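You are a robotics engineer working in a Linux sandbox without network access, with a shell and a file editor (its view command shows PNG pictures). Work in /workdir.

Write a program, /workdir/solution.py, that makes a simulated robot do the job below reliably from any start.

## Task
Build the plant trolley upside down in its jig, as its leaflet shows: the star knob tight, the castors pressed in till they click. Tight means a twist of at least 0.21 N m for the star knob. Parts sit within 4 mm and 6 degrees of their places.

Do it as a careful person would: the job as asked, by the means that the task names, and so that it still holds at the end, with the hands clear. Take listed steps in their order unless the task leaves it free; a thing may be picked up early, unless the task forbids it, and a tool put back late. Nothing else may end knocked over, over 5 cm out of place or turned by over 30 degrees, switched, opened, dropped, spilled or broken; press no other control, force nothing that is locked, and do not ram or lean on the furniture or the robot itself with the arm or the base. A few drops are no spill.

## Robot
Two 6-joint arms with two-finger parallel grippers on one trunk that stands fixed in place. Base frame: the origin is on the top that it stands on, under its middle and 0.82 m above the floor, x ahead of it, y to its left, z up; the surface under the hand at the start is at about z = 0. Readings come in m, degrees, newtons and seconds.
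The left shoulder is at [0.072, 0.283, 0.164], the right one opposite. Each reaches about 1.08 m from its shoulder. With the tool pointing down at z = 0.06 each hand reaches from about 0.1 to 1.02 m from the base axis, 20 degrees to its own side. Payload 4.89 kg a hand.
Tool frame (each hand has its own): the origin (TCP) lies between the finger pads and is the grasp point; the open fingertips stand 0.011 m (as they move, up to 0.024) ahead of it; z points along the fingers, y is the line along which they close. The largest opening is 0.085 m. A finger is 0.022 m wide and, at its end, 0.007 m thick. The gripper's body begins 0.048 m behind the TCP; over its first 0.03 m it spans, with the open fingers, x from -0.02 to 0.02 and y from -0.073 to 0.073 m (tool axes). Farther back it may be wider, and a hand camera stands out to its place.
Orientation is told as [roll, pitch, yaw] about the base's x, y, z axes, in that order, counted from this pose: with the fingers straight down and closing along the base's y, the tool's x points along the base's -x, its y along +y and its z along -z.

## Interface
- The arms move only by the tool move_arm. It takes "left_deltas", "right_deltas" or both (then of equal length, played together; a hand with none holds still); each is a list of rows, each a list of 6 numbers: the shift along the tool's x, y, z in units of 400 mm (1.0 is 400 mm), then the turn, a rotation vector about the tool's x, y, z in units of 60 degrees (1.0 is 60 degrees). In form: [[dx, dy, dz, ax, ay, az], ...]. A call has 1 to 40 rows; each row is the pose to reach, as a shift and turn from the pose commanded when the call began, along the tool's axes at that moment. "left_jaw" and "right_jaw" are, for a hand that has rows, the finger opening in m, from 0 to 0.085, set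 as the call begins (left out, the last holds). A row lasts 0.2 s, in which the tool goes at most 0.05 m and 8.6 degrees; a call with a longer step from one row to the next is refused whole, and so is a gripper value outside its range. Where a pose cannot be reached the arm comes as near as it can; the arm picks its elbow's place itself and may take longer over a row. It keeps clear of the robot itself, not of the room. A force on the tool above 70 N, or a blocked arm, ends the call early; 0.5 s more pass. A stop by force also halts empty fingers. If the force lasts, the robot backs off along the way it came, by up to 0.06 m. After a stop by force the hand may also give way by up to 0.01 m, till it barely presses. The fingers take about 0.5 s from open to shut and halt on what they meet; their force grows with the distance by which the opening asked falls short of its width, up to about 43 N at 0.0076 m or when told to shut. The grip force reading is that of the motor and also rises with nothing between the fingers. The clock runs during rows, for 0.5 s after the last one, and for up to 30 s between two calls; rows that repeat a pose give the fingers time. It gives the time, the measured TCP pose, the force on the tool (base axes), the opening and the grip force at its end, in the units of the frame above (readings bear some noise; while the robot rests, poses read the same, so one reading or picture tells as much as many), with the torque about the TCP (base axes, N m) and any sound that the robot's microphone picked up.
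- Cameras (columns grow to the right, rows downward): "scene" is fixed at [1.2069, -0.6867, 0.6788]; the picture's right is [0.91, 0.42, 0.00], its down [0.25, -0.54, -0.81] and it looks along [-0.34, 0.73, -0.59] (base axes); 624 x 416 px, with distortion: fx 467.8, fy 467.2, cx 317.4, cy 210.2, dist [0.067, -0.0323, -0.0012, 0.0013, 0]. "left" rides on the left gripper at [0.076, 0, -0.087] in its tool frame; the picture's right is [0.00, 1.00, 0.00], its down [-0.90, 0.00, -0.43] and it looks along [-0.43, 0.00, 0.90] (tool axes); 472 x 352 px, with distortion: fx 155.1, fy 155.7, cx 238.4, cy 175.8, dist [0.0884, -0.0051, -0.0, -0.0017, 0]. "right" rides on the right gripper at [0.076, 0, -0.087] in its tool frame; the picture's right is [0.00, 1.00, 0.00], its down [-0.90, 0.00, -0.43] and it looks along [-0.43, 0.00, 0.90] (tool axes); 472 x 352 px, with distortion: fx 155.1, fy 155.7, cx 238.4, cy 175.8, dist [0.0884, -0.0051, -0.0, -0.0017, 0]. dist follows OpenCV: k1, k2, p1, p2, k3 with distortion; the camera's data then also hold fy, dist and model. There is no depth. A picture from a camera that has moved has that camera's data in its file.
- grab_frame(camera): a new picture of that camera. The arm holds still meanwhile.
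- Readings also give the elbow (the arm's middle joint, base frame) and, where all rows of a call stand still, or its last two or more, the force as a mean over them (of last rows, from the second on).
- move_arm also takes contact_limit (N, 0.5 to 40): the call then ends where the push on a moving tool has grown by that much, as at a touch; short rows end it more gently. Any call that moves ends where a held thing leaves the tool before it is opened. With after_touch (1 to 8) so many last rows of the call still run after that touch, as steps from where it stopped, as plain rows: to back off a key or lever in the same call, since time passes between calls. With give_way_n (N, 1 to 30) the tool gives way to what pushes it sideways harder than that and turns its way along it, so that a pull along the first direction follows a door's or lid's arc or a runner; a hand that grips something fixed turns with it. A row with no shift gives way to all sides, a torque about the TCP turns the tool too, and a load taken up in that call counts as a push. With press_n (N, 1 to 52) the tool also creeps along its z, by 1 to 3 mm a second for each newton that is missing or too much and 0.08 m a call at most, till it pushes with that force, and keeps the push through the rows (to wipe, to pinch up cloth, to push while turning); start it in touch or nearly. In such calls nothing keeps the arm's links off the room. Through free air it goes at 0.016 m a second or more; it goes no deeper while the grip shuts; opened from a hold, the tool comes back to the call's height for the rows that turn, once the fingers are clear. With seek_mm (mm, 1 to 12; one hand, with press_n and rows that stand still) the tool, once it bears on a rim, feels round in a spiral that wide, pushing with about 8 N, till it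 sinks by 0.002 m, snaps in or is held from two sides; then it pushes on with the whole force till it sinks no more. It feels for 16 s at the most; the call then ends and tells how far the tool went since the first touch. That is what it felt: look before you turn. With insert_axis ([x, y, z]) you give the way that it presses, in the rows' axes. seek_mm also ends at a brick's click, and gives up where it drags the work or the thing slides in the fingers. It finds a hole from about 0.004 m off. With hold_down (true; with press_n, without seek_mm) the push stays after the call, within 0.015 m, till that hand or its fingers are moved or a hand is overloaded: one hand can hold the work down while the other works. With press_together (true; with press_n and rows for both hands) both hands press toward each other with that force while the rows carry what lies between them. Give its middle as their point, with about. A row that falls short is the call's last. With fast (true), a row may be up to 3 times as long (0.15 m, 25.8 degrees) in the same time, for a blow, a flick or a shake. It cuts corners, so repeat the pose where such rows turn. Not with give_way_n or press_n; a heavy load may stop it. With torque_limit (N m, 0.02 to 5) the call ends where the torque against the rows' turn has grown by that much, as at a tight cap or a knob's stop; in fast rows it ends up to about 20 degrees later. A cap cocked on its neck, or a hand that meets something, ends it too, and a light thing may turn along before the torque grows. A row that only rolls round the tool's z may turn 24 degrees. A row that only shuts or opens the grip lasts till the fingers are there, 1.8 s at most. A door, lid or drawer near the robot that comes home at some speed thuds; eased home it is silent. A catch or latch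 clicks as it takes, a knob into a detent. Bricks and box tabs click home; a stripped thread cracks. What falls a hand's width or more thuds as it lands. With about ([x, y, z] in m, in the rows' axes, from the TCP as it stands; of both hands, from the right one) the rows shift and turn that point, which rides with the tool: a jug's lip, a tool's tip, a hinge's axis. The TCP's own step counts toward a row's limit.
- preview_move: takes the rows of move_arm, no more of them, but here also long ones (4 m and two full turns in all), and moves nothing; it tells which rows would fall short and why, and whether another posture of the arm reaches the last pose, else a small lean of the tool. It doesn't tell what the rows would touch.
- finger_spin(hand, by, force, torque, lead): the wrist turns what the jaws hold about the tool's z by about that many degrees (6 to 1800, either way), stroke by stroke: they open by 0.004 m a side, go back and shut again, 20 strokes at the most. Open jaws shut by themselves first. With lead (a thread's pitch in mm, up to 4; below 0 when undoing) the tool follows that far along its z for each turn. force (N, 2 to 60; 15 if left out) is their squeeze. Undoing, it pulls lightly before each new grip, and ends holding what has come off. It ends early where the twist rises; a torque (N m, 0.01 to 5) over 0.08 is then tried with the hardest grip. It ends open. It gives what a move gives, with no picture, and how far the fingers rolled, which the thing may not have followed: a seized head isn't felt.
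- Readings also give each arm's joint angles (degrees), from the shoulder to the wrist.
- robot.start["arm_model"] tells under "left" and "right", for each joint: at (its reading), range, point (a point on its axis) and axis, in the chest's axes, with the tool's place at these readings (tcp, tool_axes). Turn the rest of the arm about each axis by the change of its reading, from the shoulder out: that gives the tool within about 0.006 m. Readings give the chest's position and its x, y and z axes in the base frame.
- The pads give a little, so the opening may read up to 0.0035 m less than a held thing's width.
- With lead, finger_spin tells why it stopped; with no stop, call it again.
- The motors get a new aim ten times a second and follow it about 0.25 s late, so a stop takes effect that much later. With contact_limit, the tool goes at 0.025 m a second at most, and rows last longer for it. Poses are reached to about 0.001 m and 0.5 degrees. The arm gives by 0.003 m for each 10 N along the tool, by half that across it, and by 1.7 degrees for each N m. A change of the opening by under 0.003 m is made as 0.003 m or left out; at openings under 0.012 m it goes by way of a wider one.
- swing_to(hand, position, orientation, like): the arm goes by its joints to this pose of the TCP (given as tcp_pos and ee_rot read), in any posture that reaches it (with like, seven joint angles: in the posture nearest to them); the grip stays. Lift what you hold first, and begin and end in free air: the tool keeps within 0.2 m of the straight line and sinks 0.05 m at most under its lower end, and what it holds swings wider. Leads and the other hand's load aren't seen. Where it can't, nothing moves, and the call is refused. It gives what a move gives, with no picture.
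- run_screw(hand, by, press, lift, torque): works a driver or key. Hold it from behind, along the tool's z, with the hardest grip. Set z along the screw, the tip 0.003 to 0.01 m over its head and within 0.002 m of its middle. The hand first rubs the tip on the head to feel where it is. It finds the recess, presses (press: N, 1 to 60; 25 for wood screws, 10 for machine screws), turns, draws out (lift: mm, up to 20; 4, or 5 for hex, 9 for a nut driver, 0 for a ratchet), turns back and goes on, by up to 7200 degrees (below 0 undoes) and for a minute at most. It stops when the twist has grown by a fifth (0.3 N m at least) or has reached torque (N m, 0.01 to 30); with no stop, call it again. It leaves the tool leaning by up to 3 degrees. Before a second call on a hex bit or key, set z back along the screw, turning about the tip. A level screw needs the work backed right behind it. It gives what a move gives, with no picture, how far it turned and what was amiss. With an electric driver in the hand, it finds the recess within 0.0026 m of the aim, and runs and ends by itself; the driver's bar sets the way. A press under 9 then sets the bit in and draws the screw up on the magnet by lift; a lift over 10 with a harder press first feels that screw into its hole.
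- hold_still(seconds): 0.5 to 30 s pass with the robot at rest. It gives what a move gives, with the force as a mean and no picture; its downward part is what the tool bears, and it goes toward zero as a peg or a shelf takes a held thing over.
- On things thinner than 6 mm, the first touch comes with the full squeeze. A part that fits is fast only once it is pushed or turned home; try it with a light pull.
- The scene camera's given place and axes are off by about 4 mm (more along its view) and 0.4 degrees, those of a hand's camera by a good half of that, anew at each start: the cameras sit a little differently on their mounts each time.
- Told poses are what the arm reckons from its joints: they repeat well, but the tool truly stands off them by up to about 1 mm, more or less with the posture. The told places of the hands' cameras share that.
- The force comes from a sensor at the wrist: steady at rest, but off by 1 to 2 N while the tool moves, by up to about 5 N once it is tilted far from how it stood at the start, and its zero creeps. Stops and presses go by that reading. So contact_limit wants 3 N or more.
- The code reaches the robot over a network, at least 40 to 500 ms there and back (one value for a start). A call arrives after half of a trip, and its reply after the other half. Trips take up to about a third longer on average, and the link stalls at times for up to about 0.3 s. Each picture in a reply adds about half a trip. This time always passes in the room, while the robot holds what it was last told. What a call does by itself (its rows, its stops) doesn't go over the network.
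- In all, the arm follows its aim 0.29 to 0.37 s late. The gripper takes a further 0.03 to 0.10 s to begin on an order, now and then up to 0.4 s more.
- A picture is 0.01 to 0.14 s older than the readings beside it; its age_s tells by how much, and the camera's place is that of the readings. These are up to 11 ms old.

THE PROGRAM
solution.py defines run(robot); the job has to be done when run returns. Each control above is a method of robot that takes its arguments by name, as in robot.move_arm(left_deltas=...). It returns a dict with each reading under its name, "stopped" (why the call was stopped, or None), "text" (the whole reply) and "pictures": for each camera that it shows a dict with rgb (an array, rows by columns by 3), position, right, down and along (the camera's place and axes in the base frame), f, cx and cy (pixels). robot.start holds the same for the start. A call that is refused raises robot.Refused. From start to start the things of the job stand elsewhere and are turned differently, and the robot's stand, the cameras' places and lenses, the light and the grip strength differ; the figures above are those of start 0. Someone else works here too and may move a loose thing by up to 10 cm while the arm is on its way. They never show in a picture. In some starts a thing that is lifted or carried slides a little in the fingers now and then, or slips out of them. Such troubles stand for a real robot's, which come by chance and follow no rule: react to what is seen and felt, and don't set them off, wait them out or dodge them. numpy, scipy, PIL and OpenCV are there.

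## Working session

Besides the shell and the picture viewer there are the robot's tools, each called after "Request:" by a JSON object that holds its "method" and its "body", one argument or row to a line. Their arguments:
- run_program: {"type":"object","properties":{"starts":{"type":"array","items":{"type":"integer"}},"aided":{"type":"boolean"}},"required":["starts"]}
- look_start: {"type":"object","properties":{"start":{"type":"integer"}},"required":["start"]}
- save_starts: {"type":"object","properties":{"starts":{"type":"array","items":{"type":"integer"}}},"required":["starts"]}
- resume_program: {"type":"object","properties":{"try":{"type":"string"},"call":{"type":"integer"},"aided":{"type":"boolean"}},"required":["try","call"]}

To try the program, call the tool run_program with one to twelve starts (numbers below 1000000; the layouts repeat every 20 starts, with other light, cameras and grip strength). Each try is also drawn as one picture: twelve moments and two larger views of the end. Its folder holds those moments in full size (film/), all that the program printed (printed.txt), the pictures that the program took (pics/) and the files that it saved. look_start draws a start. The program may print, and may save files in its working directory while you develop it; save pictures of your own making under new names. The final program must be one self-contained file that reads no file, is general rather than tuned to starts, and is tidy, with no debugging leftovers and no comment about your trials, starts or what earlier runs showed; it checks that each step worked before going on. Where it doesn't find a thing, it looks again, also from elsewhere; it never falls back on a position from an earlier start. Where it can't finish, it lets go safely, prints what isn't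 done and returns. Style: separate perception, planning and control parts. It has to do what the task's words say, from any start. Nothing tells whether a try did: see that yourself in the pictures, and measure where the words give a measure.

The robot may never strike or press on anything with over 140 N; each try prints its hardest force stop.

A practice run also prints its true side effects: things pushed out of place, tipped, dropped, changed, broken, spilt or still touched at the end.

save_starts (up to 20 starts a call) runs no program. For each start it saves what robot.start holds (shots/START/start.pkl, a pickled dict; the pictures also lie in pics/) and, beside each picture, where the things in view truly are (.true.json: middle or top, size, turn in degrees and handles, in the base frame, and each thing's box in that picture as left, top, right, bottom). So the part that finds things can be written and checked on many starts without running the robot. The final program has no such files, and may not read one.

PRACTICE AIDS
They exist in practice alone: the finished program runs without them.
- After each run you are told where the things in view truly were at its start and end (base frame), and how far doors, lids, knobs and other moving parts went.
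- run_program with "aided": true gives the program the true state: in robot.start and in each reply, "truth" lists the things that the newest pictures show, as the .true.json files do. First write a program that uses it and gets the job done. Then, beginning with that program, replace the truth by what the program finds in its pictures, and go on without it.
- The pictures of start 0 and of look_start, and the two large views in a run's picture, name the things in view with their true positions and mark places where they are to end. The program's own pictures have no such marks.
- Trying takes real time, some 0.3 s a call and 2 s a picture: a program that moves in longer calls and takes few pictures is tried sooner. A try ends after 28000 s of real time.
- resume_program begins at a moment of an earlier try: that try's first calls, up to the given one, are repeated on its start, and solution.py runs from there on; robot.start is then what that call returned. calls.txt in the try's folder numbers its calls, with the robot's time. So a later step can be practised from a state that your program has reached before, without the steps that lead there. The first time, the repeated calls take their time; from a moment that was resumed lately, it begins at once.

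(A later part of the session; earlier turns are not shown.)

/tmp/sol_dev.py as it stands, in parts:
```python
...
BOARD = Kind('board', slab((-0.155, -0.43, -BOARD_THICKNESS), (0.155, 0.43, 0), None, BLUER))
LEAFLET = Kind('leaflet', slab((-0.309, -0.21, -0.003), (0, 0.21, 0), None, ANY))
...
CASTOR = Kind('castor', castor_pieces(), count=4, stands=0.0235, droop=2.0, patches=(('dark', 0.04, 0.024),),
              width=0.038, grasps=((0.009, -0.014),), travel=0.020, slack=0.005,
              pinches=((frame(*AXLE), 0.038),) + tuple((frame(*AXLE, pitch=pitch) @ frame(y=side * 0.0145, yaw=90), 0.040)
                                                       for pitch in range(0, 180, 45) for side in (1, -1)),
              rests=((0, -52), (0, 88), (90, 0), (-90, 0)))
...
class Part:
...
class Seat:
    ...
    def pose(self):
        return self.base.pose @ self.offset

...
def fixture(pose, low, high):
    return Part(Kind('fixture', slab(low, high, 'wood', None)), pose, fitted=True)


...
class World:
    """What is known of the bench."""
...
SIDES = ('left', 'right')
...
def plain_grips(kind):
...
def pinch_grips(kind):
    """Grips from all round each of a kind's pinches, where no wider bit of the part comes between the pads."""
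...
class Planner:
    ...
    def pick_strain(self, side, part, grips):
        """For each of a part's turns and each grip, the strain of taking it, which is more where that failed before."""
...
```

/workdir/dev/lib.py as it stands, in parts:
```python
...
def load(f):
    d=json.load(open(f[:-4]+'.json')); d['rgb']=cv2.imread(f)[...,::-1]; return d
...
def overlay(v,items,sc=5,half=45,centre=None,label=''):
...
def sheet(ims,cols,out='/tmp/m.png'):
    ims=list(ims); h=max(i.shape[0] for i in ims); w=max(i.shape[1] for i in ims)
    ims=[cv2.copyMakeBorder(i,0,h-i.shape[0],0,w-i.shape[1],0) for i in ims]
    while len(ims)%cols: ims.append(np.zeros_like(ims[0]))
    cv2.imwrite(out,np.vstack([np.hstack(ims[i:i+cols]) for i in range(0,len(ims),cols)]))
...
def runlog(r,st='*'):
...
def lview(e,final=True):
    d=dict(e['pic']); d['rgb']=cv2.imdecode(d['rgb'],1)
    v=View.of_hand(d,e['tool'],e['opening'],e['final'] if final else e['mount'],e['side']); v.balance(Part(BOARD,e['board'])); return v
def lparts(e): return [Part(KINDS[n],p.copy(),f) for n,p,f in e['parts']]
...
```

```bash
cd /workdir && ls runs/ | tail -8; grep -n "" runs/019_start114/log.txt | sed -n '1,200p' | cut -c1-210 | awk -F'[][ ]' '$2>=225 && $2<=305'; awk '$1>=248 && $1<=290' runs/019_start114/trace.txt | cut -c1-300
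```

```text
018_start108
018_start109
018_start110
019_start111
019_start112
019_start113
019_start114
019_start116
85:[228 653] sight end guard True 1.00 moved [0.2 0.  0. ] -0.2 true-est [ 0.2 -0.5 -0. ] dyaw -0 dtilt -0
86:[228 653] == plan end guard right [ 930.  -207.3   30. ] yaw 90 tilt 0 cost 1.6 plain lean 0 -> seat [740.5  86.8  39. ] yaw -179 tilt 0 0s
87:[231 660] sight end guard True 1.00 moved [-0.4 -0.3  0. ] 0.3 true-est [ 0.5 -0.2  0. ] dyaw -0 dtilt 0
88:[236 668] gripped 0.87 shift [-0.2  0.1  0. ] true-est [0.4 0.1 0. ] dyaw 0 dtilt -0
89:[236 668] gripped w 0.0507
90:[239 673] held end guard  nom 0.65 best 0.82 shift [-0. -0. -0.] turn [-0. -0. -0.] true-est [-0.1  0.7  0. ] dyaw 0 dtilt -0
91:[239 673] sight cross beam True 0.99 moved [-2.1 -0.1  0. ] -0.4 true-est [ 1.6  0.6 -0. ] dyaw 1 dtilt -0
92:[242 679] lowered 0.3
93:[247 684] sight end guard True 1.00 moved [-0.7  0.4  0. ] 0.3 true-est [ 0.8  0.3 -0. ] dyaw 0 dtilt 0
94:[247 684] == plan end guard right [ 929.6 -295.1   30. ] yaw 180 tilt 0 cost 3.7 plain lean 8 -> seat [855.8 -25.3  39. ] yaw -89 tilt 0 0s
95:[249 688] sight end guard True 0.96 moved [ 0.3 -0.4  0. ] 0.2 true-est [-0.2  0.6  0. ] dyaw 0 dtilt 0
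96:[254 695] gripped 0.82 shift [-0.3  0.3  0.1] true-est [-0.5  0.2  0. ] dyaw 0 dtilt -0
97:[254 695] gripped w 0.0507
98:[257 700] held end guard  nom 0.70 best 0.87 shift [-0.   0.1  0. ] turn [ 0. -0.  0.] true-est [0.4 0.4 0.2] dyaw -0 dtilt -0
99:[257 700] sight studded beam True 0.95 moved [ 0.3 -1.4  0. ] -0.3 true-est [-0.   0.8 -0. ] dyaw -0 dtilt -0
100:[260 706] lowered 0.3
101:[265 711] sight end guard True 0.98 moved [0.2 0.1 0. ] 0.1 true-est [ 0.1  0.2 -0. ] dyaw -0 dtilt 0
102:[265 711] == plan socket left [955.  304.5  40. ] yaw -0 tilt 0 cost 5.6 plain lean 20 -> seat [970.3  89.9  45. ] yaw 136 tilt 0 1s
103:[269 722] sight socket True 1.00 moved [-0.3 -0.1  0. ] 0.1 true-est [ 0.3  0.6 -0. ] dyaw 0 dtilt 0
104:[274 729] gripped 0.84 shift [-0.8  0.6 -0.3] true-est [ 1.3 -0.3 -0. ] dyaw 0 dtilt -0
105:[274 729] gripped w 0.0229
106:[277 733] held socket  nom 0.81 best 0.98 shift [-0.  -0.3 -0. ] turn [-0. -0. -0.] true-est [ 0.5 -0.2 -0.3] dyaw 0 dtilt -0
107:[277 733] sight end guard True 0.99 moved [7.6 0.2 0. ] 0.1 true-est [-0.7 -0.1 -0. ] dyaw -0 dtilt -0
108:[281 755]    ! move_arm ['the left tool went since the first touch: [0.0023, 0.0018, 0.0]']
109:[284 775]    ! move_arm ['the left tool went since the first touch: [0.002, -0.0044, -0.0001]']
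110:[287 795]    ! move_arm ['the left tool went since the first touch: [0.0028, -0.0043, -0.0001]']
111:[288 796] lowered 15.6
112:[288 796] setback: the socket did not go in
113:[289 797] == target 1 ('seat', '[977.9  90.1  45. ] yaw 151 tilt 0')
114:[291 798] held socket  nom 0.79 best 0.96 shift [-0.   0.3 -0. ] turn [ 0. -0. -0.] true-est [0.9 0.5 1.7] dyaw 0 dtilt 2
115:[291 798] sight end guard True 1.00 moved [2.3 1.4 0. ] -0.4 true-est [ 0.1  0.5 -0. ] dyaw 0 dtilt -0
116:[295 820]    ! move_arm ['the left tool went since the first touch: [-0.002, -0.0005, -0.0028]']
117:[298 841]    ! move_arm ['the left tool went since the first touch: [0.0028, -0.0022, -0.0003]']
118:[301 860]    ! move_arm ['the left tool went since the first touch: [0.0042, -0.0003, 0.0]']
119:[302 862] lowered 15.0
120:[302 862] setback: the socket did not go in
121:[303 863] == target 2 ('stop', '[749.7 209.1  38. ] yaw 60 tilt 0')
122:[304 870] INJECT drop socket [939.6 124.3  91.1] yaw 133 tilt 4
248 688.0 move_arm {'right_deltas': 11, 'right_jaw': 0.065} [0.953, -0.2957, 0.1153] [0.1, -7.8, -0.2] F [-0.2, 0.7, 0.2] T [-0.09, -0.03, -0.02] w 0.0647 j7 -0.5 
249 grab_frame {'camera': 'right'}
250 690.0 move_arm {'right_deltas': 4} [0.9243, -0.2953, 0.0628] [0.0, -7.9, -0.1] F [0.1, -0.4, -0.3] T [0.07, 0.01, 0.02] w 0.0647 j7 -0.5 
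251 692.1 move_arm {'right_deltas': 6, 'contact_limit': 5.0} [0.9243, -0.2951, 0.0405] [0.0, -7.8, -0.1] F [-0.8, -0.1, 0.1] T [0.03, -0.11, -0.01] w 0.0647 j7 -0.5 
252 693.7 move_arm {'right_deltas': 2, 'right_jaw': 0.049} [0.9244, -0.2952, 0.0406] [0.0, -7.8, -0.1] F [-1.0, 0.0, 2.2] T [0.08, -0.08, -0.01] w 0.0507 j7 -0.5 
253 695.1 move_arm {'right_deltas': 2, 'right_jaw': 0.0} [0.9243, -0.2952, 0.0407] [0.0, -7.8, -0.1] F [-1.4, -0.4, 0.7] T [0.05, -0.19, 0.0] w 0.0507 j7 -0.5 
254 grab_frame {'camera': 'right'}
255 696.9 move_arm {'right_deltas': 3} [0.9239, -0.295, 0.0854] [0.0, -7.8, -0.1] F [-0.5, -0.5, 0.0] T [0.06, -0.08, -0.02] w 0.0507 j7 -0.5 
256 700.3 move_arm {'right_deltas': 13} [0.8558, -0.0016, 0.1235] [0.3, -7.9, 90.2] F [-0.4, -0.3, 0.2] T [0.04, -0.08, -0.01] w 0.0507 j7 -73.0 
257 grab_frame {'camera': 'right'}
258 702.1 move_arm {'right_deltas': 3} [0.8558, -0.0353, 0.0771] [-0.4, -7.9, 90.3] F [-0.2, 0.4, 0.0] T [-0.04, -0.03, 0.01] w 0.0507 j7 -75.1 
259 703.2 move_arm {'right_deltas': 1} [0.8554, -0.0354, 0.0683] [-0.4, -7.8, 90.3] F [-0.7, 0.2, 0.7] T [-0.03, -0.12, 0.0] w 0.0507 j7 -75.1 
260 705.6 move_arm {'right_deltas': 6, 'contact_limit': 5.0} [0.8559, -0.0353, 0.05] [-0.4, -7.8, 90.3] F [-0.5, 0.2, 1.4] T [-0.02, -0.1, 0.01] w 0.0507 j7 -75.1 
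261 706.7 move_arm {'right_deltas': 1, 'contact_limit': 6.0} [0.8559, -0.0325, 0.0509] [-0.4, -7.8, 90.3] F [-0.3, -0.1, 0.3] T [0.03, -0.08, 0.0] w 0.0507 j7 -74.9 
262 708.4 move_arm {'right_deltas': 2, 'right_jaw': 0.065} [0.8559, -0.0326, 0.0506] [0.0, -7.5, 90.3] F [-0.6, -0.3, -0.1] T [0.07, -0.09, 0.0] w 0.0647 j7 -74.9 
263 709.6 move_arm {'right_deltas': 2} [0.8557, -0.0326, 0.0732] [0.0, -7.5, 90.3] F [-0.9, -0.3, 0.2] T [0.05, -0.15, -0.01] w 0.0647 j7 -74.9 
264 710.9 move_arm {'right_deltas': 2} [0.8556, -0.0039, 0.1236] [0.2, -7.9, 90.2] F [0.1, -0.1, 0.3] T [0.01, 0.02, 0.0] w 0.0647 j7 -73.1 
265 grab_frame {'camera': 'right'}
266 715.2 move_arm {'right_deltas': 13} [0.7597, -0.3011, 0.202] [0.1, 0.0, 0.0] F [-0.8, -0.2, 0.0] T [0.02, -0.11, 0.0] w 0.0647 j7 -1.2 
267 720.1 move_arm {'left_deltas': 20, 'left_jaw': 0.036} [0.8803, 0.3539, 0.1369] [-4.6, 17.7, 135.4] F [0.1, 1.2, 0.3] T [-0.21, 0.03, -0.03] w 0.0359 j7 129.5 
268 721.8 move_arm {'left_deltas': 4} [0.8985, 0.3375, 0.1106] [0.0, 20.0, 149.8] F [0.3, 1.0, 0.4] T [-0.18, 0.04, -0.03] w 0.0359 j7 144.4 
269 grab_frame {'camera': 'left'}
270 724.0 move_arm {'left_deltas': 4} [0.9514, 0.3065, 0.0771] [0.0, 19.9, 150.1] F [0.0, 1.3, 0.6] T [-0.21, 0.02, -0.04] w 0.0359 j7 147.4 
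271 725.9 move_arm {'left_deltas': 5, 'contact_limit': 5.0} [0.9513, 0.3064, 0.0582] [0.0, 19.9, 150.2] F [0.1, 0.9, 0.6] T [-0.17, 0.02, -0.02] w 0.0359 j7 147.5 
272 727.6 move_arm {'left_deltas': 2, 'left_jaw': 0.02} [0.9513, 0.3064, 0.0585] [0.0, 20.0, 150.2] F [0.2, 1.1, 0.5] T [-0.19, 0.03, -0.03] w 0.0229 j7 147.5 
273 729.0 move_arm {'left_deltas': 2, 'left_jaw': 0.0} [0.9513, 0.3064, 0.0585] [0.0, 20.0, 150.2] F [0.6, 1.2, 0.3] T [-0.21, 0.08, -0.04] w 0.0229 j7 147.5 
274 grab_frame {'camera': 'left'}
275 730.8 move_arm {'left_deltas': 3} [0.9514, 0.3065, 0.1009] [0.0, 19.9, 150.2] F [0.1, 1.1, 0.2] T [-0.19, 0.0, -0.05] w 0.0229 j7 147.5 
276 732.8 move_arm {'left_deltas': 5} [0.9244, 0.1348, 0.1168] [0.0, 20.3, 136.3] F [-0.2, 0.6, 0.6] T [-0.12, 0.01, -0.01] w 0.0229 j7 144.6 
277 grab_frame {'camera': 'left'}
278 734.8 move_arm {'left_deltas': 4} [0.9758, 0.0928, 0.0953] [0.2, 20.2, 136.3] F [0.0, 1.2, 0.0] T [-0.21, -0.01, -0.03] w 0.0229 j7 146.8 
279 735.9 move_arm {'left_deltas': 1} [0.9759, 0.0929, 0.0882] [0.2, 20.2, 136.3] F [0.0, 1.0, 0.8] T [-0.16, 0.02, -0.01] w 0.0229 j7 146.8 
280 737.5 move_arm {'left_deltas': 7, 'contact_limit': 5.0} [0.9762, 0.0928, 0.0802] [0.2, 20.3, 136.3] F [0.2, 0.8, 1.0] T [-0.19, -0.02, -0.02] w 0.0229 j7 146.8 
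281 755.0 move_arm {'left_deltas': 2, 'press_n': 8, 'seek_mm': 3} [0.9784, 0.0946, 0.0801] [0.1, 20.3, 136.5] F [-2.7, 0.2, 7.9] T [-0.19, 0.06, -0.04] w 0.0229 j7 146.9 ['the left tool went since the first touch: [0.0023, 0.0018, 0.0]']
282 756.1 move_arm {'left_deltas': 1} [0.9776, 0.0935, 0.0801] [-0.1, 20.0, 136.4] F [1.1, 1.6, 4.3] T [-0.14, -0.05, -0.02] w 0.0229 j7 147.0 
283 757.3 move_arm {'left_deltas': 5, 'contact_limit': 5.0} [0.9773, 0.0934, 0.08] [-0.1, 20.0, 136.4] F [0.3, 1.1, 0.9] T [-0.18, 0.01, -0.04] w 0.0229 j7 147.0 
284 774.7 move_arm {'left_deltas': 2, 'press_n': 8, 'seek_mm': 5} [0.9792, 0.0885, 0.0799] [-0.2, 20.1, 135.9] F [-1.7, 0.8, 7.8] T [-0.26, 0.07, -0.06] w 0.0224 j7 146.7 ['the left tool went since the first touch: [0.002, -0.0044, -0.0001]']
285 775.8 move_arm {'left_deltas': 1} [0.9768, 0.0927, 0.0796] [0.2, 20.0, 136.0] F [1.1, -1.6, 3.2] T [-0.24, -0.09, -0.02] w 0.0224 j7 146.5 
286 777.1 move_arm {'left_deltas': 5, 'contact_limit': 5.0} [0.9766, 0.0928, 0.0796] [0.1, 20.0, 136.0] F [0.5, 0.7, 0.9] T [-0.19, 0.0, -0.03] w 0.0224 j7 146.5 
287 794.6 move_arm {'left_deltas': 2, 'press_n': 8, 'seek_mm': 7} [0.9793, 0.0881, 0.0794] [0.1, 20.2, 138.6] F [-2.6, -0.6, 9.8] T [-0.31, 0.05, -0.04] w 0.0221 j7 149.5 ['the left tool went since the first touch: [0.0028, -0.0043, -0.0001]']
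288 795.6 move_arm {'left_deltas': 1} [0.9778, 0.0936, 0.0791] [0.1, 20.2, 136.4] F [1.9, -1.7, 5.1] T [-0.27, -0.15, -0.01] w 0.0221 j7 146.9 
289 796.9 move_arm {'left_deltas': 2} [0.977, 0.0942, 0.111] [0.1, 19.7, 136.4] F [0.0, 1.1, -0.1] T [-0.2, -0.01, -0.04] w 0.0221 j7 146.9 
290 798.5 move_arm {'left_deltas': 3} [0.9218, 0.1225, 0.1128] [-0.2, 19.7, 151.1] F [-0.2, 1.2, 0.6] T [-0.19, -0.03, -0.04] w 0.0221 j7 161.0 
```

```bash
cd /workdir && cut -c1-200 runs/019_start112/printed.txt | grep -v searched | head -70
```

```text
[34 83] stock False [('cross beam', [0.855, -0.126], 180), ('studded beam', [0.855, 0.089], 90), ('washer', [0.949, 0.2], 0), ('star knob', [0.76, 0.199], -1), ('end guard', [0.82, -0.207], -180), ('e
[67 207]    ! move_arm ['stopped in row 3 (right hand): the held thing left the tool; the commanded pose is now the measured one']
Trying again: the cross beam slipped out.
[68 208] study cross beam [ 855.2 -125.8   69.3]
[74 219] tumbled cross beam at [ 886.8 -126.6   25.2] -> [ 863.9 -126.2   36.4] yaw 1 tilt 0 match 0.51 cover 0.94 true-est [-10.    0.2  -0.4] dyaw -0 dtilt -0
[83 241] INJECT drop cross beam [ 853.4 -126.4   80.6] yaw 1 tilt 0
Trying again: the cross beam slipped out.
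[86 246] study cross beam [ 853.5 -126.6   68.4]
[92 256] tumbled cross beam at [ 886.8 -126.6   25.2] -> [ 852.9 -126.9   36.3] yaw 1 tilt 0 match 0.93 cover 0.96 true-est [ 0.1 -0.  -0.3] dyaw -0 dtilt -0
[121 312] INJECT drop washer [950.4 200.   59.4] yaw -30 tilt 0
Trying again: the washer slipped out.
[124 317] study washer [950.5 200.   57.9]
[130 327] tumbled washer at [952.8 200.4  21. ] -> [951.3 200.8  27. ] yaw -106 tilt 0 match 0.87 cover 1.11 true-est [-0.3 -0.8  0.5] dyaw 0 dtilt 0
[158 378] INJECT drop star knob [805.  113.3 108.6] yaw 65 tilt 0
Trying again: the star knob slipped out.
[167 396] study star knob [805.8 161.4  21.6]
[174 412] tumbled star knob at [805.8 161.4  21.6] -> [806.5 160.9  12. ] yaw 61 tilt 180 match 0.73 cover 0.87 true-est [-1.6  0.7  0.5] dyaw 0 dtilt 0
[174 412] == plan star knob left [806.5 160.9  12. ] yaw 61 tilt 180 cost 47.7 pinch 16 lean 0 -> stop [749.8 -14.4  12. ] yaw 72 tilt 180 9s
[189 447] study star knob [751.9 -15.3  22.3]
[196 462] tumbled star knob at [751.8 -15.6  21.6] -> [750.4 -14.7  12. ] yaw 2 tilt 180 match 0.86 cover 0.88 true-est [-0.5  0.9  0.5] dyaw 0 dtilt 0
[196 462] == plan star knob right [750.4 -14.7  12. ] yaw 2 tilt 180 cost 40.6 pinch 33 lean 60 -> stop [ 749.8 -126.1   27.6] yaw -0 tilt 85 8s
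[210 499] study star knob [ 749.9 -115.7   28.2]
[217 515] tumbled star knob at [ 745.8 -120.6   21.6] -> [ 744.6 -128.    28.5] yaw 0 tilt 90 match 0.62 cover 0.71 true-est [ 0.9 -0.5 -1.7] dyaw 0 dtilt -0
[217 515] == plan star knob right [ 744.6 -128.    28.5] yaw 0 tilt 90 cost 16.9 pinch 33 lean 57 -> stop [749.8 -16.7  33. ] yaw -72 tilt 0 1s
[228 543] held star knob  nom 0.35 best 0.52 shift [0. 0. 0.] turn [0. 0. 0.] true-est [-0.3  2.1  0.2] dyaw 0 dtilt 6
[314 863] INJECT drop end guard [750.3 -12.5  74.8] yaw -90 tilt 0
Trying again: the end guard slipped out.
[317 868] study end guard [750.3 -16.3  65.7]
[324 883] tumbled end guard at [748.8 -21.6  27.3] -> [750.2 -12.8  30. ] yaw -91 tilt 0 match 0.97 cover 0.89 true-est [-0.2 -0.5  0. ] dyaw -0 dtilt 0
[410 1027] INJECT drop socket [852.8 300.3 142.5] yaw 139 tilt 0
Trying again: the socket slipped out.
[417 1039] study socket [832.8 302.4  18.6]
[424 1057] tumbled socket at [826.8 305.4  18.6] -> [840.3 302.   24.1] yaw -1 tilt 78 match 0.90 cover 0.53 true-est [ 0.2 -0.6 -0.5] dyaw 0 dtilt -1
[424 1057] == plan socket left [840.3 302.   24.1] yaw -1 tilt 78 cost 31.1 pinch 26 lean 12 -> stop [756.2 223.4  23.9] yaw -156 tilt 79 38s
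[438 1108] study socket [750.3 235.   21.5]
[445 1124] tumbled socket at [748.8 236.4  18.6] -> [756.7 223.2  26.4] yaw -103 tilt 73 match 0.92 cover 0.67 true-est [-0.4  0.1 -1.5] dyaw 0 dtilt 4
[445 1124] == plan socket left [756.7 223.2  26.4] yaw -103 tilt 73 cost 16.1 pinch 22 lean 13 -> stop [749.8 -15.6  38. ] yaw 75 tilt 0 32s
[448 1162] sight socket True 0.85 moved [-0.2  0.4  0. ] -0.5 true-est [-0.3 -0.3 -1.5] dyaw 0 dtilt 4
[456 1176] held socket  nom 0.84 best 1.01 shift [0. 0. 0.] turn [ 0. -0. -0.] true-est [-0.7 -1.2 -1.9] dyaw 0 dtilt 5
[470 1199] held socket  nom 0.35 best 0.52 shift [ 0.  0. -0.] turn [0. 0. 0.] true-est [10.1  1.1 56.2] dyaw 0 dtilt 84
[477 1208] sight socket False 0.08 moved [0. 0. 0.] 0.0 true-est [-69.4  -2.3  -7. ] dyaw 0 dtilt 180
Trying again: the socket does not seem to sit right.
[477 1208] study socket [854.4 204.3  32. ]
[483 1220] tumbled socket at [784.8 203.4  18.6] -> [784.6 202.4  15. ] yaw -141 tilt 180 match 0.92 cover 0.50 true-est [ 0.4 -0.4 -3. ] dyaw 0 dtilt 0
[483 1220] == plan socket right [784.6 202.4  15. ] yaw -141 tilt 180 cost 39.0 pinch 14 lean 60 -> stop [ 743.3 -301.6   22.8] yaw 60 tilt 100 35s
[494 1272] held socket  nom 0.81 best 0.98 shift [-0.   0.2  0. ] turn [0. 0. 0.] true-est [-2.5 -2.7 -2.7] dyaw 0 dtilt -0
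[498 1278] study socket [ 749.3 -290.4   26.2]
[505 1294] tumbled socket at [ 751.7 -285.6   18.6] -> [ 743. -300.   24.] yaw -12 tilt 79 match 0.87 cover 0.55 true-est [-0.4 -0.1 -0.4] dyaw 0 dtilt -2
[505 1294] == plan socket right [ 743. -300.   24.] yaw -12 tilt 79 cost 18.1 pinch 22 lean 19 -> stop [749.8 -15.6  38. ] yaw 120 tilt 0 33s
[582 1450]    ! move_arm ['stopped in row 15 (left hand): the held thing left the tool; the commanded pose is now the measured one']
Trying again: the castor slipped out.
[587 1460] study castor [793.8 425.4  25. ]
[594 1476] tumbled castor at [796.8 419.4  37. ] -> [795.6 395.4  22.9] yaw 9 tilt 77 match 0.72 cover 0.52 true-est [0.1 0.3 0.7] dyaw -1 dtilt -1
[594 1476] == plan castor left [795.6 395.4  22.9] yaw 9 tilt 77 cost 24.5 pinch 40 lean 20 -> stop [747.9 235.5  25.9] yaw 150 tilt 52 15s
[609 1530] study castor [749.7 234.6  44.9]
[615 1541] tumbled castor at [766.8 218.4  37. ] -> [735.2 222.9  33. ] yaw -6 tilt 122 match 0.63 cover 0.31 true-est [-0.3  0.1 -1.4] dyaw 0 dtilt -4
[615 1541] == no transfer castor
[615 1541] drag castor [735.2 222.9  33. ] yaw -6 tilt 122
[619 1575] study castor [753.3 220.9  37.4]
[626 1590] tumbled castor at [775.8 200.4  37. ] -> [742.5 204.4  31.6] yaw -5 tilt 119 match 0.64 cover 0.32 true-est [-0.3 -0.5 -0.9] dyaw -1 dtilt -1
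[626 1590] == no transfer castor
[626 1590] drag castor [742.5 204.4  31.6] yaw -5 tilt 119
[631 1629] study castor [760.3 202.5  36.9]
[637 1638] tumbled castor at [775.8 170.4  37. ] -> [743.1 175.   31.8] yaw -3 tilt 118 match 0.65 cover 0.36 true-est [-0.9 -0.2 -1.2] dyaw -3 dtilt -0
[637 1638] == no transfer castor
[637 1638] drag castor [743.1 175.   31.8] yaw -3 tilt 118
[641 1673] study castor [760.9 173.2  37.2]
[647 1684] tumbled castor at [772.8 197.4  37. ] -> [743.3 203.1  31.5] yaw -7 tilt 119 match 0.66 cover 0.41 true-est [-0.1 -0.1 -0.8] dyaw 1 dtilt -1
[647 1684] == no transfer castor
[647 1684] drag castor [743.3 203.1  31.5] yaw -7 tilt 119
```

```bash
cd /workdir && cut -c1-210 runs/019_start114/log.txt | awk -F'[][ ]' '$2>=150 && $2<=232'; python3 - <<'E'
import pickle
L=pickle.load(open('/workdir/runs/019_start114/log.pkl','rb'))
for e in L:
    if 150<e['n']<300: print(e['n'],e['tag'],[(t['centre'][:2],t['yaw']) for t in e['truth'] if t['name']=='end guard' and t['centre'][0]>0.94 and t['centre'][1]>0])
E
awk '$1>=176 && $1<=215' runs/019_start114/trace.txt | cut -c1-250
```

```text
[150 395]    ! finger_spin ['fingers rolled: 950.0']
[151 459]    ! finger_spin ['fingers rolled: 900.0']
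[152 496]    ! finger_spin ['fingers rolled: 303.0', 'stopped: the twist at the wrist rose to the torque asked for']
[156 500] sight star knob True 1.00 moved [ 0.4 -2.2  0. ] -14.7 true-est [ 1.  -0.7 -0.5] dyaw 0 dtilt 0
[156 500] == plan end guard right [ 819.9 -207.1   30. ] yaw 180 tilt 0 cost 10.5 plain lean 0 -> stop [751.6  12.3  30. ] yaw -120 tilt 0 6s
[159 512] sight end guard True 1.00 moved [-0.6 -0.6  0. ] 0.1 true-est [0.5 0.7 0. ] dyaw 0 dtilt -0
[164 519] gripped 0.75 shift [-1.2  0.5 -0. ] true-est [-0.7  0.2 -0. ] dyaw 0 dtilt -0
[164 519] gripped w 0.0512
[167 523] held end guard  nom 0.62 best 0.79 shift [0. 0. 0.] turn [ 0. -0.  0.] true-est [ 0.1 -0.2 -0.2] dyaw 0 dtilt -0
[171 530] == plan end guard left [751.8  12.5  30. ] yaw -120 tilt 0 cost 6.9 plain lean 20 -> seat [968.9  90.6  39. ] yaw 0 tilt 0 0s
[174 536] sight end guard True 0.99 moved [-0.5 -0.   0. ] 0.5 true-est [ 0.6 -0.2  0. ] dyaw -0 dtilt -0
[179 544] gripped 0.98 shift [0.2 0.2 0. ] true-est [-0.1 -0.1 -0. ] dyaw 0 dtilt -0
[179 544] gripped w 0.0507
[183 555] held end guard  nom 0.92 best 1.09 shift [ 0.  -0.1  0. ] turn [0. 0. 0.] true-est [0.1 0.4 0.5] dyaw -0 dtilt -0
[183 555] sight cross beam True 0.82 moved [ 0.5 -1.8  0. ] 0.7 true-est [ 0.6  0.6 -0. ] dyaw 0 dtilt -0
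[187 578]    ! move_arm ['the left tool went since the first touch: [-0.0016, -0.0004, 0.0]']
[187 578] lowered 0.0
[192 584] sight end guard True 0.99 moved [-0.2 -0.3  0. ] 0.2 true-est [-0.1  0.  -0. ] dyaw -0 dtilt -0
[192 584] == plan end guard right [ 819.7 -295.    30. ] yaw -90 tilt 0 cost 5.0 plain lean 0 -> stop [747.8 -12.7  30. ] yaw -60 tilt 0 6s
[196 600] sight end guard True 1.00 moved [ 0.1 -0.3  0. ] 0.2 true-est [0.2 0.  0. ] dyaw -0 dtilt -0
[201 608] gripped 0.85 shift [ 0.1 -0.  -0. ] true-est [ 0.3 -0.  -0. ] dyaw -0 dtilt -0
[201 608] gripped w 0.0507
[204 612] held end guard  nom 0.84 best 1.01 shift [ 0. -0.  0.] turn [ 0. -0. -0.] true-est [ 0.6  0.  -0.1] dyaw 0 dtilt -0
[208 620] == plan end guard left [748.1 -13.7  30. ] yaw -60 tilt 0 cost 1.4 plain lean 0 -> seat [853.9 206.   39. ] yaw 90 tilt 0 0s
[211 627] sight end guard True 1.00 moved [ 0.4 -0.4  0. ] 0.0 true-est [-0.4  0.4  0. ] dyaw -0 dtilt 0
[216 634] gripped 0.81 shift [-0.5  0.7 -0. ] true-est [ 0.4  0.3 -0. ] dyaw -0 dtilt -0
[216 634] gripped w 0.0507
[220 643] held end guard  nom 0.71 best 0.88 shift [0. 0. 0.] turn [ 0.  0. -0.] true-est [ 0.8  1.3 -0.3] dyaw -0 dtilt -0
[220 643] sight studded beam True 0.97 moved [ 0.3 -2.1  0. ] 0.3 
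[223 648] lowered 0.2
[228 653] sight end guard True 1.00 moved [0.2 0.  0. ] -0.2 true-est [ 0.2 -0.5 -0. ] dyaw -0 dtilt -0
[228 653] == plan end guard right [ 930.  -207.3   30. ] yaw 90 tilt 0 cost 1.6 plain lean 0 -> seat [740.5  86.8  39. ] yaw -179 tilt 0 0s
[231 660] sight end guard True 1.00 moved [-0.4 -0.3  0. ] 0.3 true-est [ 0.5 -0.2  0. ] dyaw -0 dtilt 0
156 finish []
159 pick []
164 grip []
167 put []
174 pick []
179 grip []
183 put []
192 finish [([0.974, 0.09], 1.0)]
196 pick [([0.974, 0.09], 1.0)]
201 grip [([0.974, 0.09], 1.0)]
204 put [([0.974, 0.09], 1.0)]
211 pick [([0.974, 0.09], 1.0)]
216 grip [([0.974, 0.09], 1.0)]
220 put [([0.974, 0.09], 1.0)]
228 finish [([0.981, 0.09], 1.0)]
231 pick [([0.981, 0.09], 1.0)]
236 grip [([0.981, 0.09], 1.0)]
239 put [([0.981, 0.09], 1.0)]
247 finish [([0.981, 0.09], 1.0)]
249 pick [([0.981, 0.09], 1.0)]
254 grip [([0.981, 0.09], 1.0)]
257 put [([0.981, 0.09], 1.0)]
265 finish [([0.981, 0.09], 1.0)]
269 pick [([0.981, 0.09], 1.0)]
274 grip [([0.981, 0.09], 1.0)]
277 put [([0.981, 0.09], 1.0)]
291 put [([0.984, 0.092], 1.0)]
176 540.4 move_arm {'left_deltas': 6, 'contact_limit': 5.0} [0.7574, 0.0236, 0.0431] [0.1, 20.0, 60.2] F [0.4, -0.8, 0.9] T [0.11, 0.07, 0.0] w 0.0653 j7 73.4 
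177 542.0 move_arm {'left_deltas': 2, 'left_jaw': 0.049} [0.7575, 0.0236, 0.0432] [-0.4, 20.1, 60.4] F [0.6, -0.4, 0.8] T [0.07, 0.09, -0.01] w 0.0507 j7 73.7 
178 543.5 move_arm {'left_deltas': 2, 'left_jaw': 0.0} [0.7576, 0.0236, 0.0431] [-0.4, 20.1, 60.4] F [0.7, -0.5, 0.5] T [0.07, 0.1, -0.02] w 0.0507 j7 73.7 
179 grab_frame {'camera': 'left'}
180 545.3 move_arm {'left_deltas': 3} [0.7569, 0.0241, 0.0876] [-0.3, 20.1, 60.4] F [0.5, -0.7, 0.3] T [0.08, 0.07, -0.03] w 0.0507 j7 73.7 
181 550.2 move_arm {'left_deltas': 20} [0.8226, 0.063, 0.128] [-0.6, -10.1, -56.1] F [0.2, 0.3, 0.0] T [-0.09, 0.02, 0.01] w 0.0507 j7 -41.9 
182 555.1 move_arm {'left_deltas': 20} [0.894, 0.0907, 0.1045] [-0.4, 20.3, -179.8] F [0.0, 0.8, -0.1] T [-0.17, -0.03, -0.01] w 0.0507 j7 -166.2 
183 grab_frame {'camera': 'left'}
184 557.1 move_arm {'left_deltas': 4} [0.9588, 0.0905, 0.0799] [-0.1, 20.4, -179.1] F [-0.5, 0.8, -0.5] T [-0.18, -0.1, -0.02] w 0.0507 j7 -166.6 
185 558.1 move_arm {'left_deltas': 1} [0.9589, 0.0904, 0.0715] [-0.4, 20.0, -179.2] F [0.1, 0.8, 0.2] T [-0.17, 0.01, -0.02] w 0.0507 j7 -166.6 
186 559.6 move_arm {'left_deltas': 6, 'contact_limit': 5.0} [0.9592, 0.0904, 0.0666] [-0.4, 20.0, -179.3] F [-0.1, 0.7, -0.3] T [-0.2, -0.04, -0.07] w 0.0507 j7 -166.7 
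187 578.2 move_arm {'left_deltas': 2, 'press_n': 8, 'seek_mm': 2} [0.9577, 0.0899, 0.0521] [-0.3, 20.6, -178.2] F [3.2, 2.2, 8.7] T [-0.37, 0.02, -0.06] w 0.0507 j7 -165.5 ['the left tool went since the first touch: [-0.0016, -0.0004, 0.0]']
188 579.2 move_arm {'left_deltas': 1, 'contact_limit': 6.0} [0.9568, 0.0897, 0.052] [-0.4, 20.6, -179.1] F [4.8, 3.1, 7.8] T [-0.38, 0.02, -0.04] w 0.0507 j7 -166.4 
189 581.1 move_arm {'left_deltas': 2, 'left_jaw': 0.065} [0.9568, 0.0897, 0.0519] [-0.4, 20.6, -179.2] F [0.2, 1.0, 0.1] T [-0.2, 0.02, -0.03] w 0.0653 j7 -166.5 
190 582.4 move_arm {'left_deltas': 2} [0.9555, 0.0888, 0.0693] [-0.7, 20.3, -179.3] F [-0.2, 0.7, -0.2] T [-0.18, -0.05, -0.02] w 0.0653 j7 -166.5 
191 583.6 move_arm {'left_deltas': 2} [0.8953, 0.0893, 0.0997] [-0.7, 20.0, 179.8] F [-0.2, 1.0, 0.0] T [-0.19, -0.05, -0.03] w 0.0653 j7 -166.6 
192 grab_frame {'camera': 'left'}
193 595.2 move_arm {'left_deltas': 20} [0.7896, 0.4025, 0.1803] [2.4, -2.9, -36.5] F [0.4, 0.1, 0.1] T [-0.04, 0.04, 0.02] w 0.0653 j7 -45.7 
194 597.0 move_arm {'left_deltas': 5} [0.7633, 0.4799, 0.2002] [-0.1, 0.1, -0.4] F [0.4, 0.2, 0.2] T [-0.07, 0.04, 0.02] w 0.0653 j7 -16.2 
195 600.3 move_arm {'right_deltas': 12, 'right_jaw': 0.065} [0.8196, -0.3383, 0.1087] [-0.3, -0.1, -89.8] F [-0.5, -0.6, 0.1] T [0.09, -0.09, 0.03] w 0.0647 j7 85.9 
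196 grab_frame {'camera': 'right'}
197 602.3 move_arm {'right_deltas': 4} [0.8198, -0.2981, 0.0607] [0.0, 0.2, -89.8] F [-0.5, -0.4, 0.1] T [0.07, -0.09, 0.04] w 0.0647 j7 88.8 
198 604.4 move_arm {'right_deltas': 6, 'contact_limit': 5.0} [0.8198, -0.2982, 0.0389] [0.0, 0.2, -89.8] F [-0.5, -0.7, 0.6] T [0.1, -0.08, 0.02] w 0.0647 j7 88.8 
199 606.0 move_arm {'right_deltas': 2, 'right_jaw': 0.049} [0.8199, -0.2982, 0.0391] [0.0, 0.2, -89.8] F [-0.6, -1.0, 0.5] T [0.15, -0.08, 0.01] w 0.0512 j7 88.8 
200 607.5 move_arm {'right_deltas': 2, 'right_jaw': 0.0} [0.8198, -0.2982, 0.0392] [0.0, 0.2, -89.8] F [-0.4, -0.8, 0.4] T [0.12, -0.08, 0.01] w 0.0507 j7 88.8 
201 grab_frame {'camera': 'right'}
202 609.3 move_arm {'right_deltas': 3} [0.8198, -0.2983, 0.084] [-0.1, 0.2, -89.8] F [-0.6, 0.0, -0.3] T [0.01, -0.11, 0.0] w 0.0507 j7 88.8 
203 612.5 move_arm {'right_deltas': 7} [0.7701, -0.0503, 0.1083] [0.0, 0.2, -60.0] F [-0.4, -0.3, 0.3] T [0.06, -0.06, 0.0] w 0.0507 j7 77.7 
204 grab_frame {'camera': 'right'}
205 614.5 move_arm {'right_deltas': 4} [0.7497, -0.0162, 0.0507] [-0.1, 0.2, -59.9] F [0.1, -0.4, 0.2] T [0.07, 0.02, 0.01] w 0.0507 j7 80.6 
206 616.3 move_arm {'right_deltas': 6, 'contact_limit': 5.0} [0.7497, -0.0162, 0.0395] [-0.1, 0.2, -59.9] F [-0.2, -0.1, 1.5] T [0.07, -0.08, 0.01] w 0.0507 j7 80.6 
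207 618.7 move_arm {'right_deltas': 2, 'right_jaw': 0.065} [0.7499, -0.0151, 0.0394] [-0.1, 0.2, -60.0] F [-0.1, -0.5, 0.1] T [0.08, -0.04, 0.01] w 0.0647 j7 80.7 
208 620.0 move_arm {'right_deltas': 2} [0.7494, -0.0152, 0.0618] [0.0, 0.2, -60.0] F [0.0, 0.1, -0.9] T [0.0, -0.01, 0.0] w 0.0647 j7 80.6 
209 622.5 move_arm {'right_deltas': 8} [0.7599, -0.3003, 0.2017] [0.3, -0.1, 0.0] F [-0.8, -0.3, 0.0] T [0.05, -0.11, -0.01] w 0.0647 j7 -1.2 
210 626.6 move_arm {'left_deltas': 16, 'left_jaw': 0.065} [0.7291, 0.0198, 0.1078] [0.0, 0.0, 119.6] F [0.7, 0.8, 0.3] T [-0.15, 0.12, 0.01] w 0.0653 j7 140.6 
211 grab_frame {'camera': 'left'}
212 628.6 move_arm {'left_deltas': 4} [0.7498, -0.0156, 0.0604] [0.1, -0.2, 120.0] F [0.2, 0.2, 0.4] T [-0.05, 0.04, 0.03] w 0.0653 j7 142.8 
213 630.6 move_arm {'left_deltas': 6, 'contact_limit': 5.0} [0.7498, -0.0159, 0.0385] [0.1, -0.1, 120.0] F [0.3, 0.2, 0.5] T [-0.07, 0.04, 0.04] w 0.0653 j7 142.8 
214 632.1 move_arm {'left_deltas': 2, 'left_jaw': 0.049} [0.7494, -0.0163, 0.0387] [0.1, -0.1, 120.0] F [0.5, -0.2, 0.3] T [-0.01, 0.08, 0.03] w 0.0507 j7 142.8 
215 633.7 move_arm {'left_deltas': 2, 'left_jaw': 0.0} [0.7494, -0.0162, 0.0387] [0.0, -0.1, 120.0] F [0.6, -0.1, 0.4] T [-0.01, 0.09, 0.04] w 0.0507 j7 142.8 
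```

```bash
cd /workdir && head -c 600 runs/019_start114/printed.txt; awk '$1>=216 && $1<=228' runs/019_start114/trace.txt | cut -c1-220; cd dev; cat p7.py | head -50; cat > p9.py <<'E'
from lib import *
import time
def setup(r,st,n):
    L=runlog(r,st); e=[e for e in L if e['n']>=n][0]
    W=World(Part(BOARD,e['board']),Part(LEAFLET,e['leaflet'])); W.parts=lparts(e)
    for p,l in zip(W.parts,e['lost']): p.lost=False
    W.fixtures=[fixture(*f) for f in e['fixtures']]
    start=pickle.load(open(glob.glob('/workdir/shots/*/start.pkl')[0],'rb'))
    return e,W,Planner(start,W)
if __name__=='__main__':
    e,W,P=setup(19,112,621); p=W.parts[e['part']]; print(p.pose, Rotation.from_matrix(p.pose[:3,:3]).as_euler('xyz',degrees=True))
    ims=[]
    for x in [x for x in runlog(19,112) if 600<x['n']<616]: ims.append(overlay(lview(x),[(CASTOR.whole,p.pose)],4,45,label='%d %s'%(x['n'],x['tag'])))
    sheet(ims,3)
    grips=plain_grips(CASTOR)+pinch_grips(CASTOR)
    for side in SIDES:
        s=P.pick_strain(side,p,grips)[0]; ok=np.isfinite(s); print(side,ok.sum(),[(round(grips[i].width*1000),round(s[i])) for i in np.argsort(s)[:5]])
E
python3 p9.py
```

```text
[45 132] INJECT drop cross beam [821.4  18.2  93.2] yaw -180 tilt 0
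Trying again: the cross beam slipped out.
[55 153] study cross beam [802.7  17.1  25.2]
[62 169] tumbled cross beam at [790.7  17.1  37.2] -> [819.4  18.5  56.8] yaw -179 tilt 9 match 0.60 cover 0.70 true-est [-1.1 -0.6 -0.9] dyaw -1 dtilt 0
[62 169] searched cross beam True [819.4  18.5  56.8] yaw -179 tilt 9 true-est [-1.1 -0.6 -0.9] dyaw -1 dtilt 0 [([0.82, 0.018, 0.044], -180.0, 9)]
[89 216] INJECT drop washer [949.7 199.4  60.2] yaw -30 tilt 0
Trying again: the washer slipped out.
[92 221] study washer [949.7 199.4  58.6]216 grab_frame {'camera': 'left'}
217 635.5 move_arm {'left_deltas': 3} [0.7498, -0.0162, 0.0831] [0.1, -0.1, 120.0] F [0.4, 0.2, -0.2] T [-0.07, 0.05, 0.0] w 0.0507 j7 142.9 
218 640.4 move_arm {'left_deltas': 20} [0.8197, 0.1072, 0.1128] [-0.2, 0.0, -20.0] F [0.6, -0.1, 0.0] T [-0.02, 0.07, 0.0] w 0.0507 j7 -7.1 
219 643.1 move_arm {'left_deltas': 9} [0.8539, 0.1686, 0.117] [-0.1, 0.0, -89.8] F [0.4, -0.5, 0.1] T [0.03, 0.03, 0.0] w 0.0507 j7 -81.5 
220 grab_frame {'camera': 'left'}
221 644.9 move_arm {'left_deltas': 3} [0.8539, 0.2097, 0.0742] [-0.1, 0.0, -89.7] F [0.4, 0.2, 0.1] T [-0.05, 0.04, 0.03] w 0.0507 j7 -84.3 
222 645.9 move_arm {'left_deltas': 1} [0.8539, 0.2097, 0.0663] [-0.1, 0.0, -89.7] F [0.6, 0.1, 0.3] T [-0.05, 0.07, 0.04] w 0.0507 j7 -84.3 
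223 648.3 move_arm {'left_deltas': 6, 'contact_limit': 5.0} [0.8544, 0.2096, 0.0479] [-0.1, 0.0, -89.7] F [0.6, 0.8, 1.0] T [-0.14, 0.03, 0.04] w 0.0507 j7 -84.3 
224 649.3 move_arm {'left_deltas': 1, 'contact_limit': 6.0} [0.8536, 0.2069, 0.0483] [-0.2, 0.1, -89.6] F [0.9, 2.9, -0.2] T [-0.04, 0.1, 0.07] w 0.0507 j7 -83.9 
225 650.8 move_arm {'left_deltas': 2, 'left_jaw': 0.065} [0.8537, 0.2061, 0.0486] [0.1, -0.2, -89.6] F [0.4, 0.5, 0.6] T [-0.1, 0.07, 0.02] w 0.0647 j7 -84.0 
226 652.1 move_arm {'left_deltas': 2} [0.8537, 0.206, 0.071] [0.1, -0.2, -89.6] F [0.6, 0.2, 0.2] T [-0.05, 0.07, 0.0] w 0.0647 j7 -84.0 
227 653.4 move_arm {'left_deltas': 2} [0.8537, 0.1675, 0.118] [0.1, -0.1, -89.6] F [0.7, 0.1, 0.4] T [-0.05, 0.11, 0.0] w 0.0647 j7 -81.3 
228 grab_frame {'camera': 'left'}
from p4 import *
import warnings; warnings.simplefilter('ignore')
st=pickle.load(open('/workdir/shots/0/start.pkl','rb'))
rng=np.random.default_rng(int(sys.argv[1])); N=int(sys.argv[2]); names=sys.argv[3:]
TRUE={KNOB:[(0,0),(60,0),(90,0),(180,0)],SOCKET:[(0,0),(0,78.7),(0,180)],WASHER:[(0,0)],GUARD:[(0,0),(180,0),(90,0),(0,90)],CASTOR:CASTOR.rests}
for it in range(N):
    kind=KINDS[rng.choice(names)]
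    W=world(rng.uniform(0.571,0.593),rng.uniform(0.046,0.137)); pl=Planner(st,W); gen=seats(W); seat=next(gen); skip=rng.integers(kind.count)
    while seat.kind is not kind or skip:
        skip-=seat.kind is kind
        p=W.loose(seat.kind)[0]; p.pose=seat.pose; p.fitted=True; seat=gen.send(p)
    part=W.loose(kind)[0]; a=place(part.pose).copy(); b=place(seat.pose)
    roll,pitch=TRUE[kind][rng.integers(len(TRUE[kind]))]
    while True:
        xy=(a+(b-a)*rng.uniform())[:2]+rng.normal(size=2)*0.035
        rest=frame(yaw=rng.uniform(0,360))@frame(roll=roll,pitch=pitch)
        part.pose=shifted(rest,np.r_[xy,0.012-carried(rest,kind.cloud)[:,2].min()])
        if abs(xy[0]-0.855)<0.15 and min(t.box.distance(part.cloud).min() for t in W.things(part))>0: break
    print('---',kind.name,(roll,pitch),np.round(xy,3),'yaw %.0f'%heading(rest),'gap %.0f'%(1e3*min(t.box.distance(part.cloud).min() for t in W.things(part))),'seat',np.round(b[:2],2),flush=True)
    inst(pl,seat,[part])
[[ 0.52   -0.1081  0.8473  0.7352]
 [-0.0563 -0.9941 -0.0923  0.2229]
 [ 0.8523  0.0003 -0.523   0.033 ]
 [ 0.      0.      0.      1.    ]] [179.9695 -58.4649  -6.1804]
left 15 [(38, 1), (38, 2), (38, 3), (38, 3), (38, 3)]Traceback (most recent call last):
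  File "/workdir/dev/p9.py", line 17, in <module>
    s=P.pick_strain(side,p,grips)[0]; ok=np.isfinite(s); print(side,ok.sum(),[(round(grips[i].width*1000),round(s[i])) for i in np.argsort(s)[:5]])
                                                                                                          ~~~~~^^^^^^
OverflowError: cannot convert float infinity to integer
```

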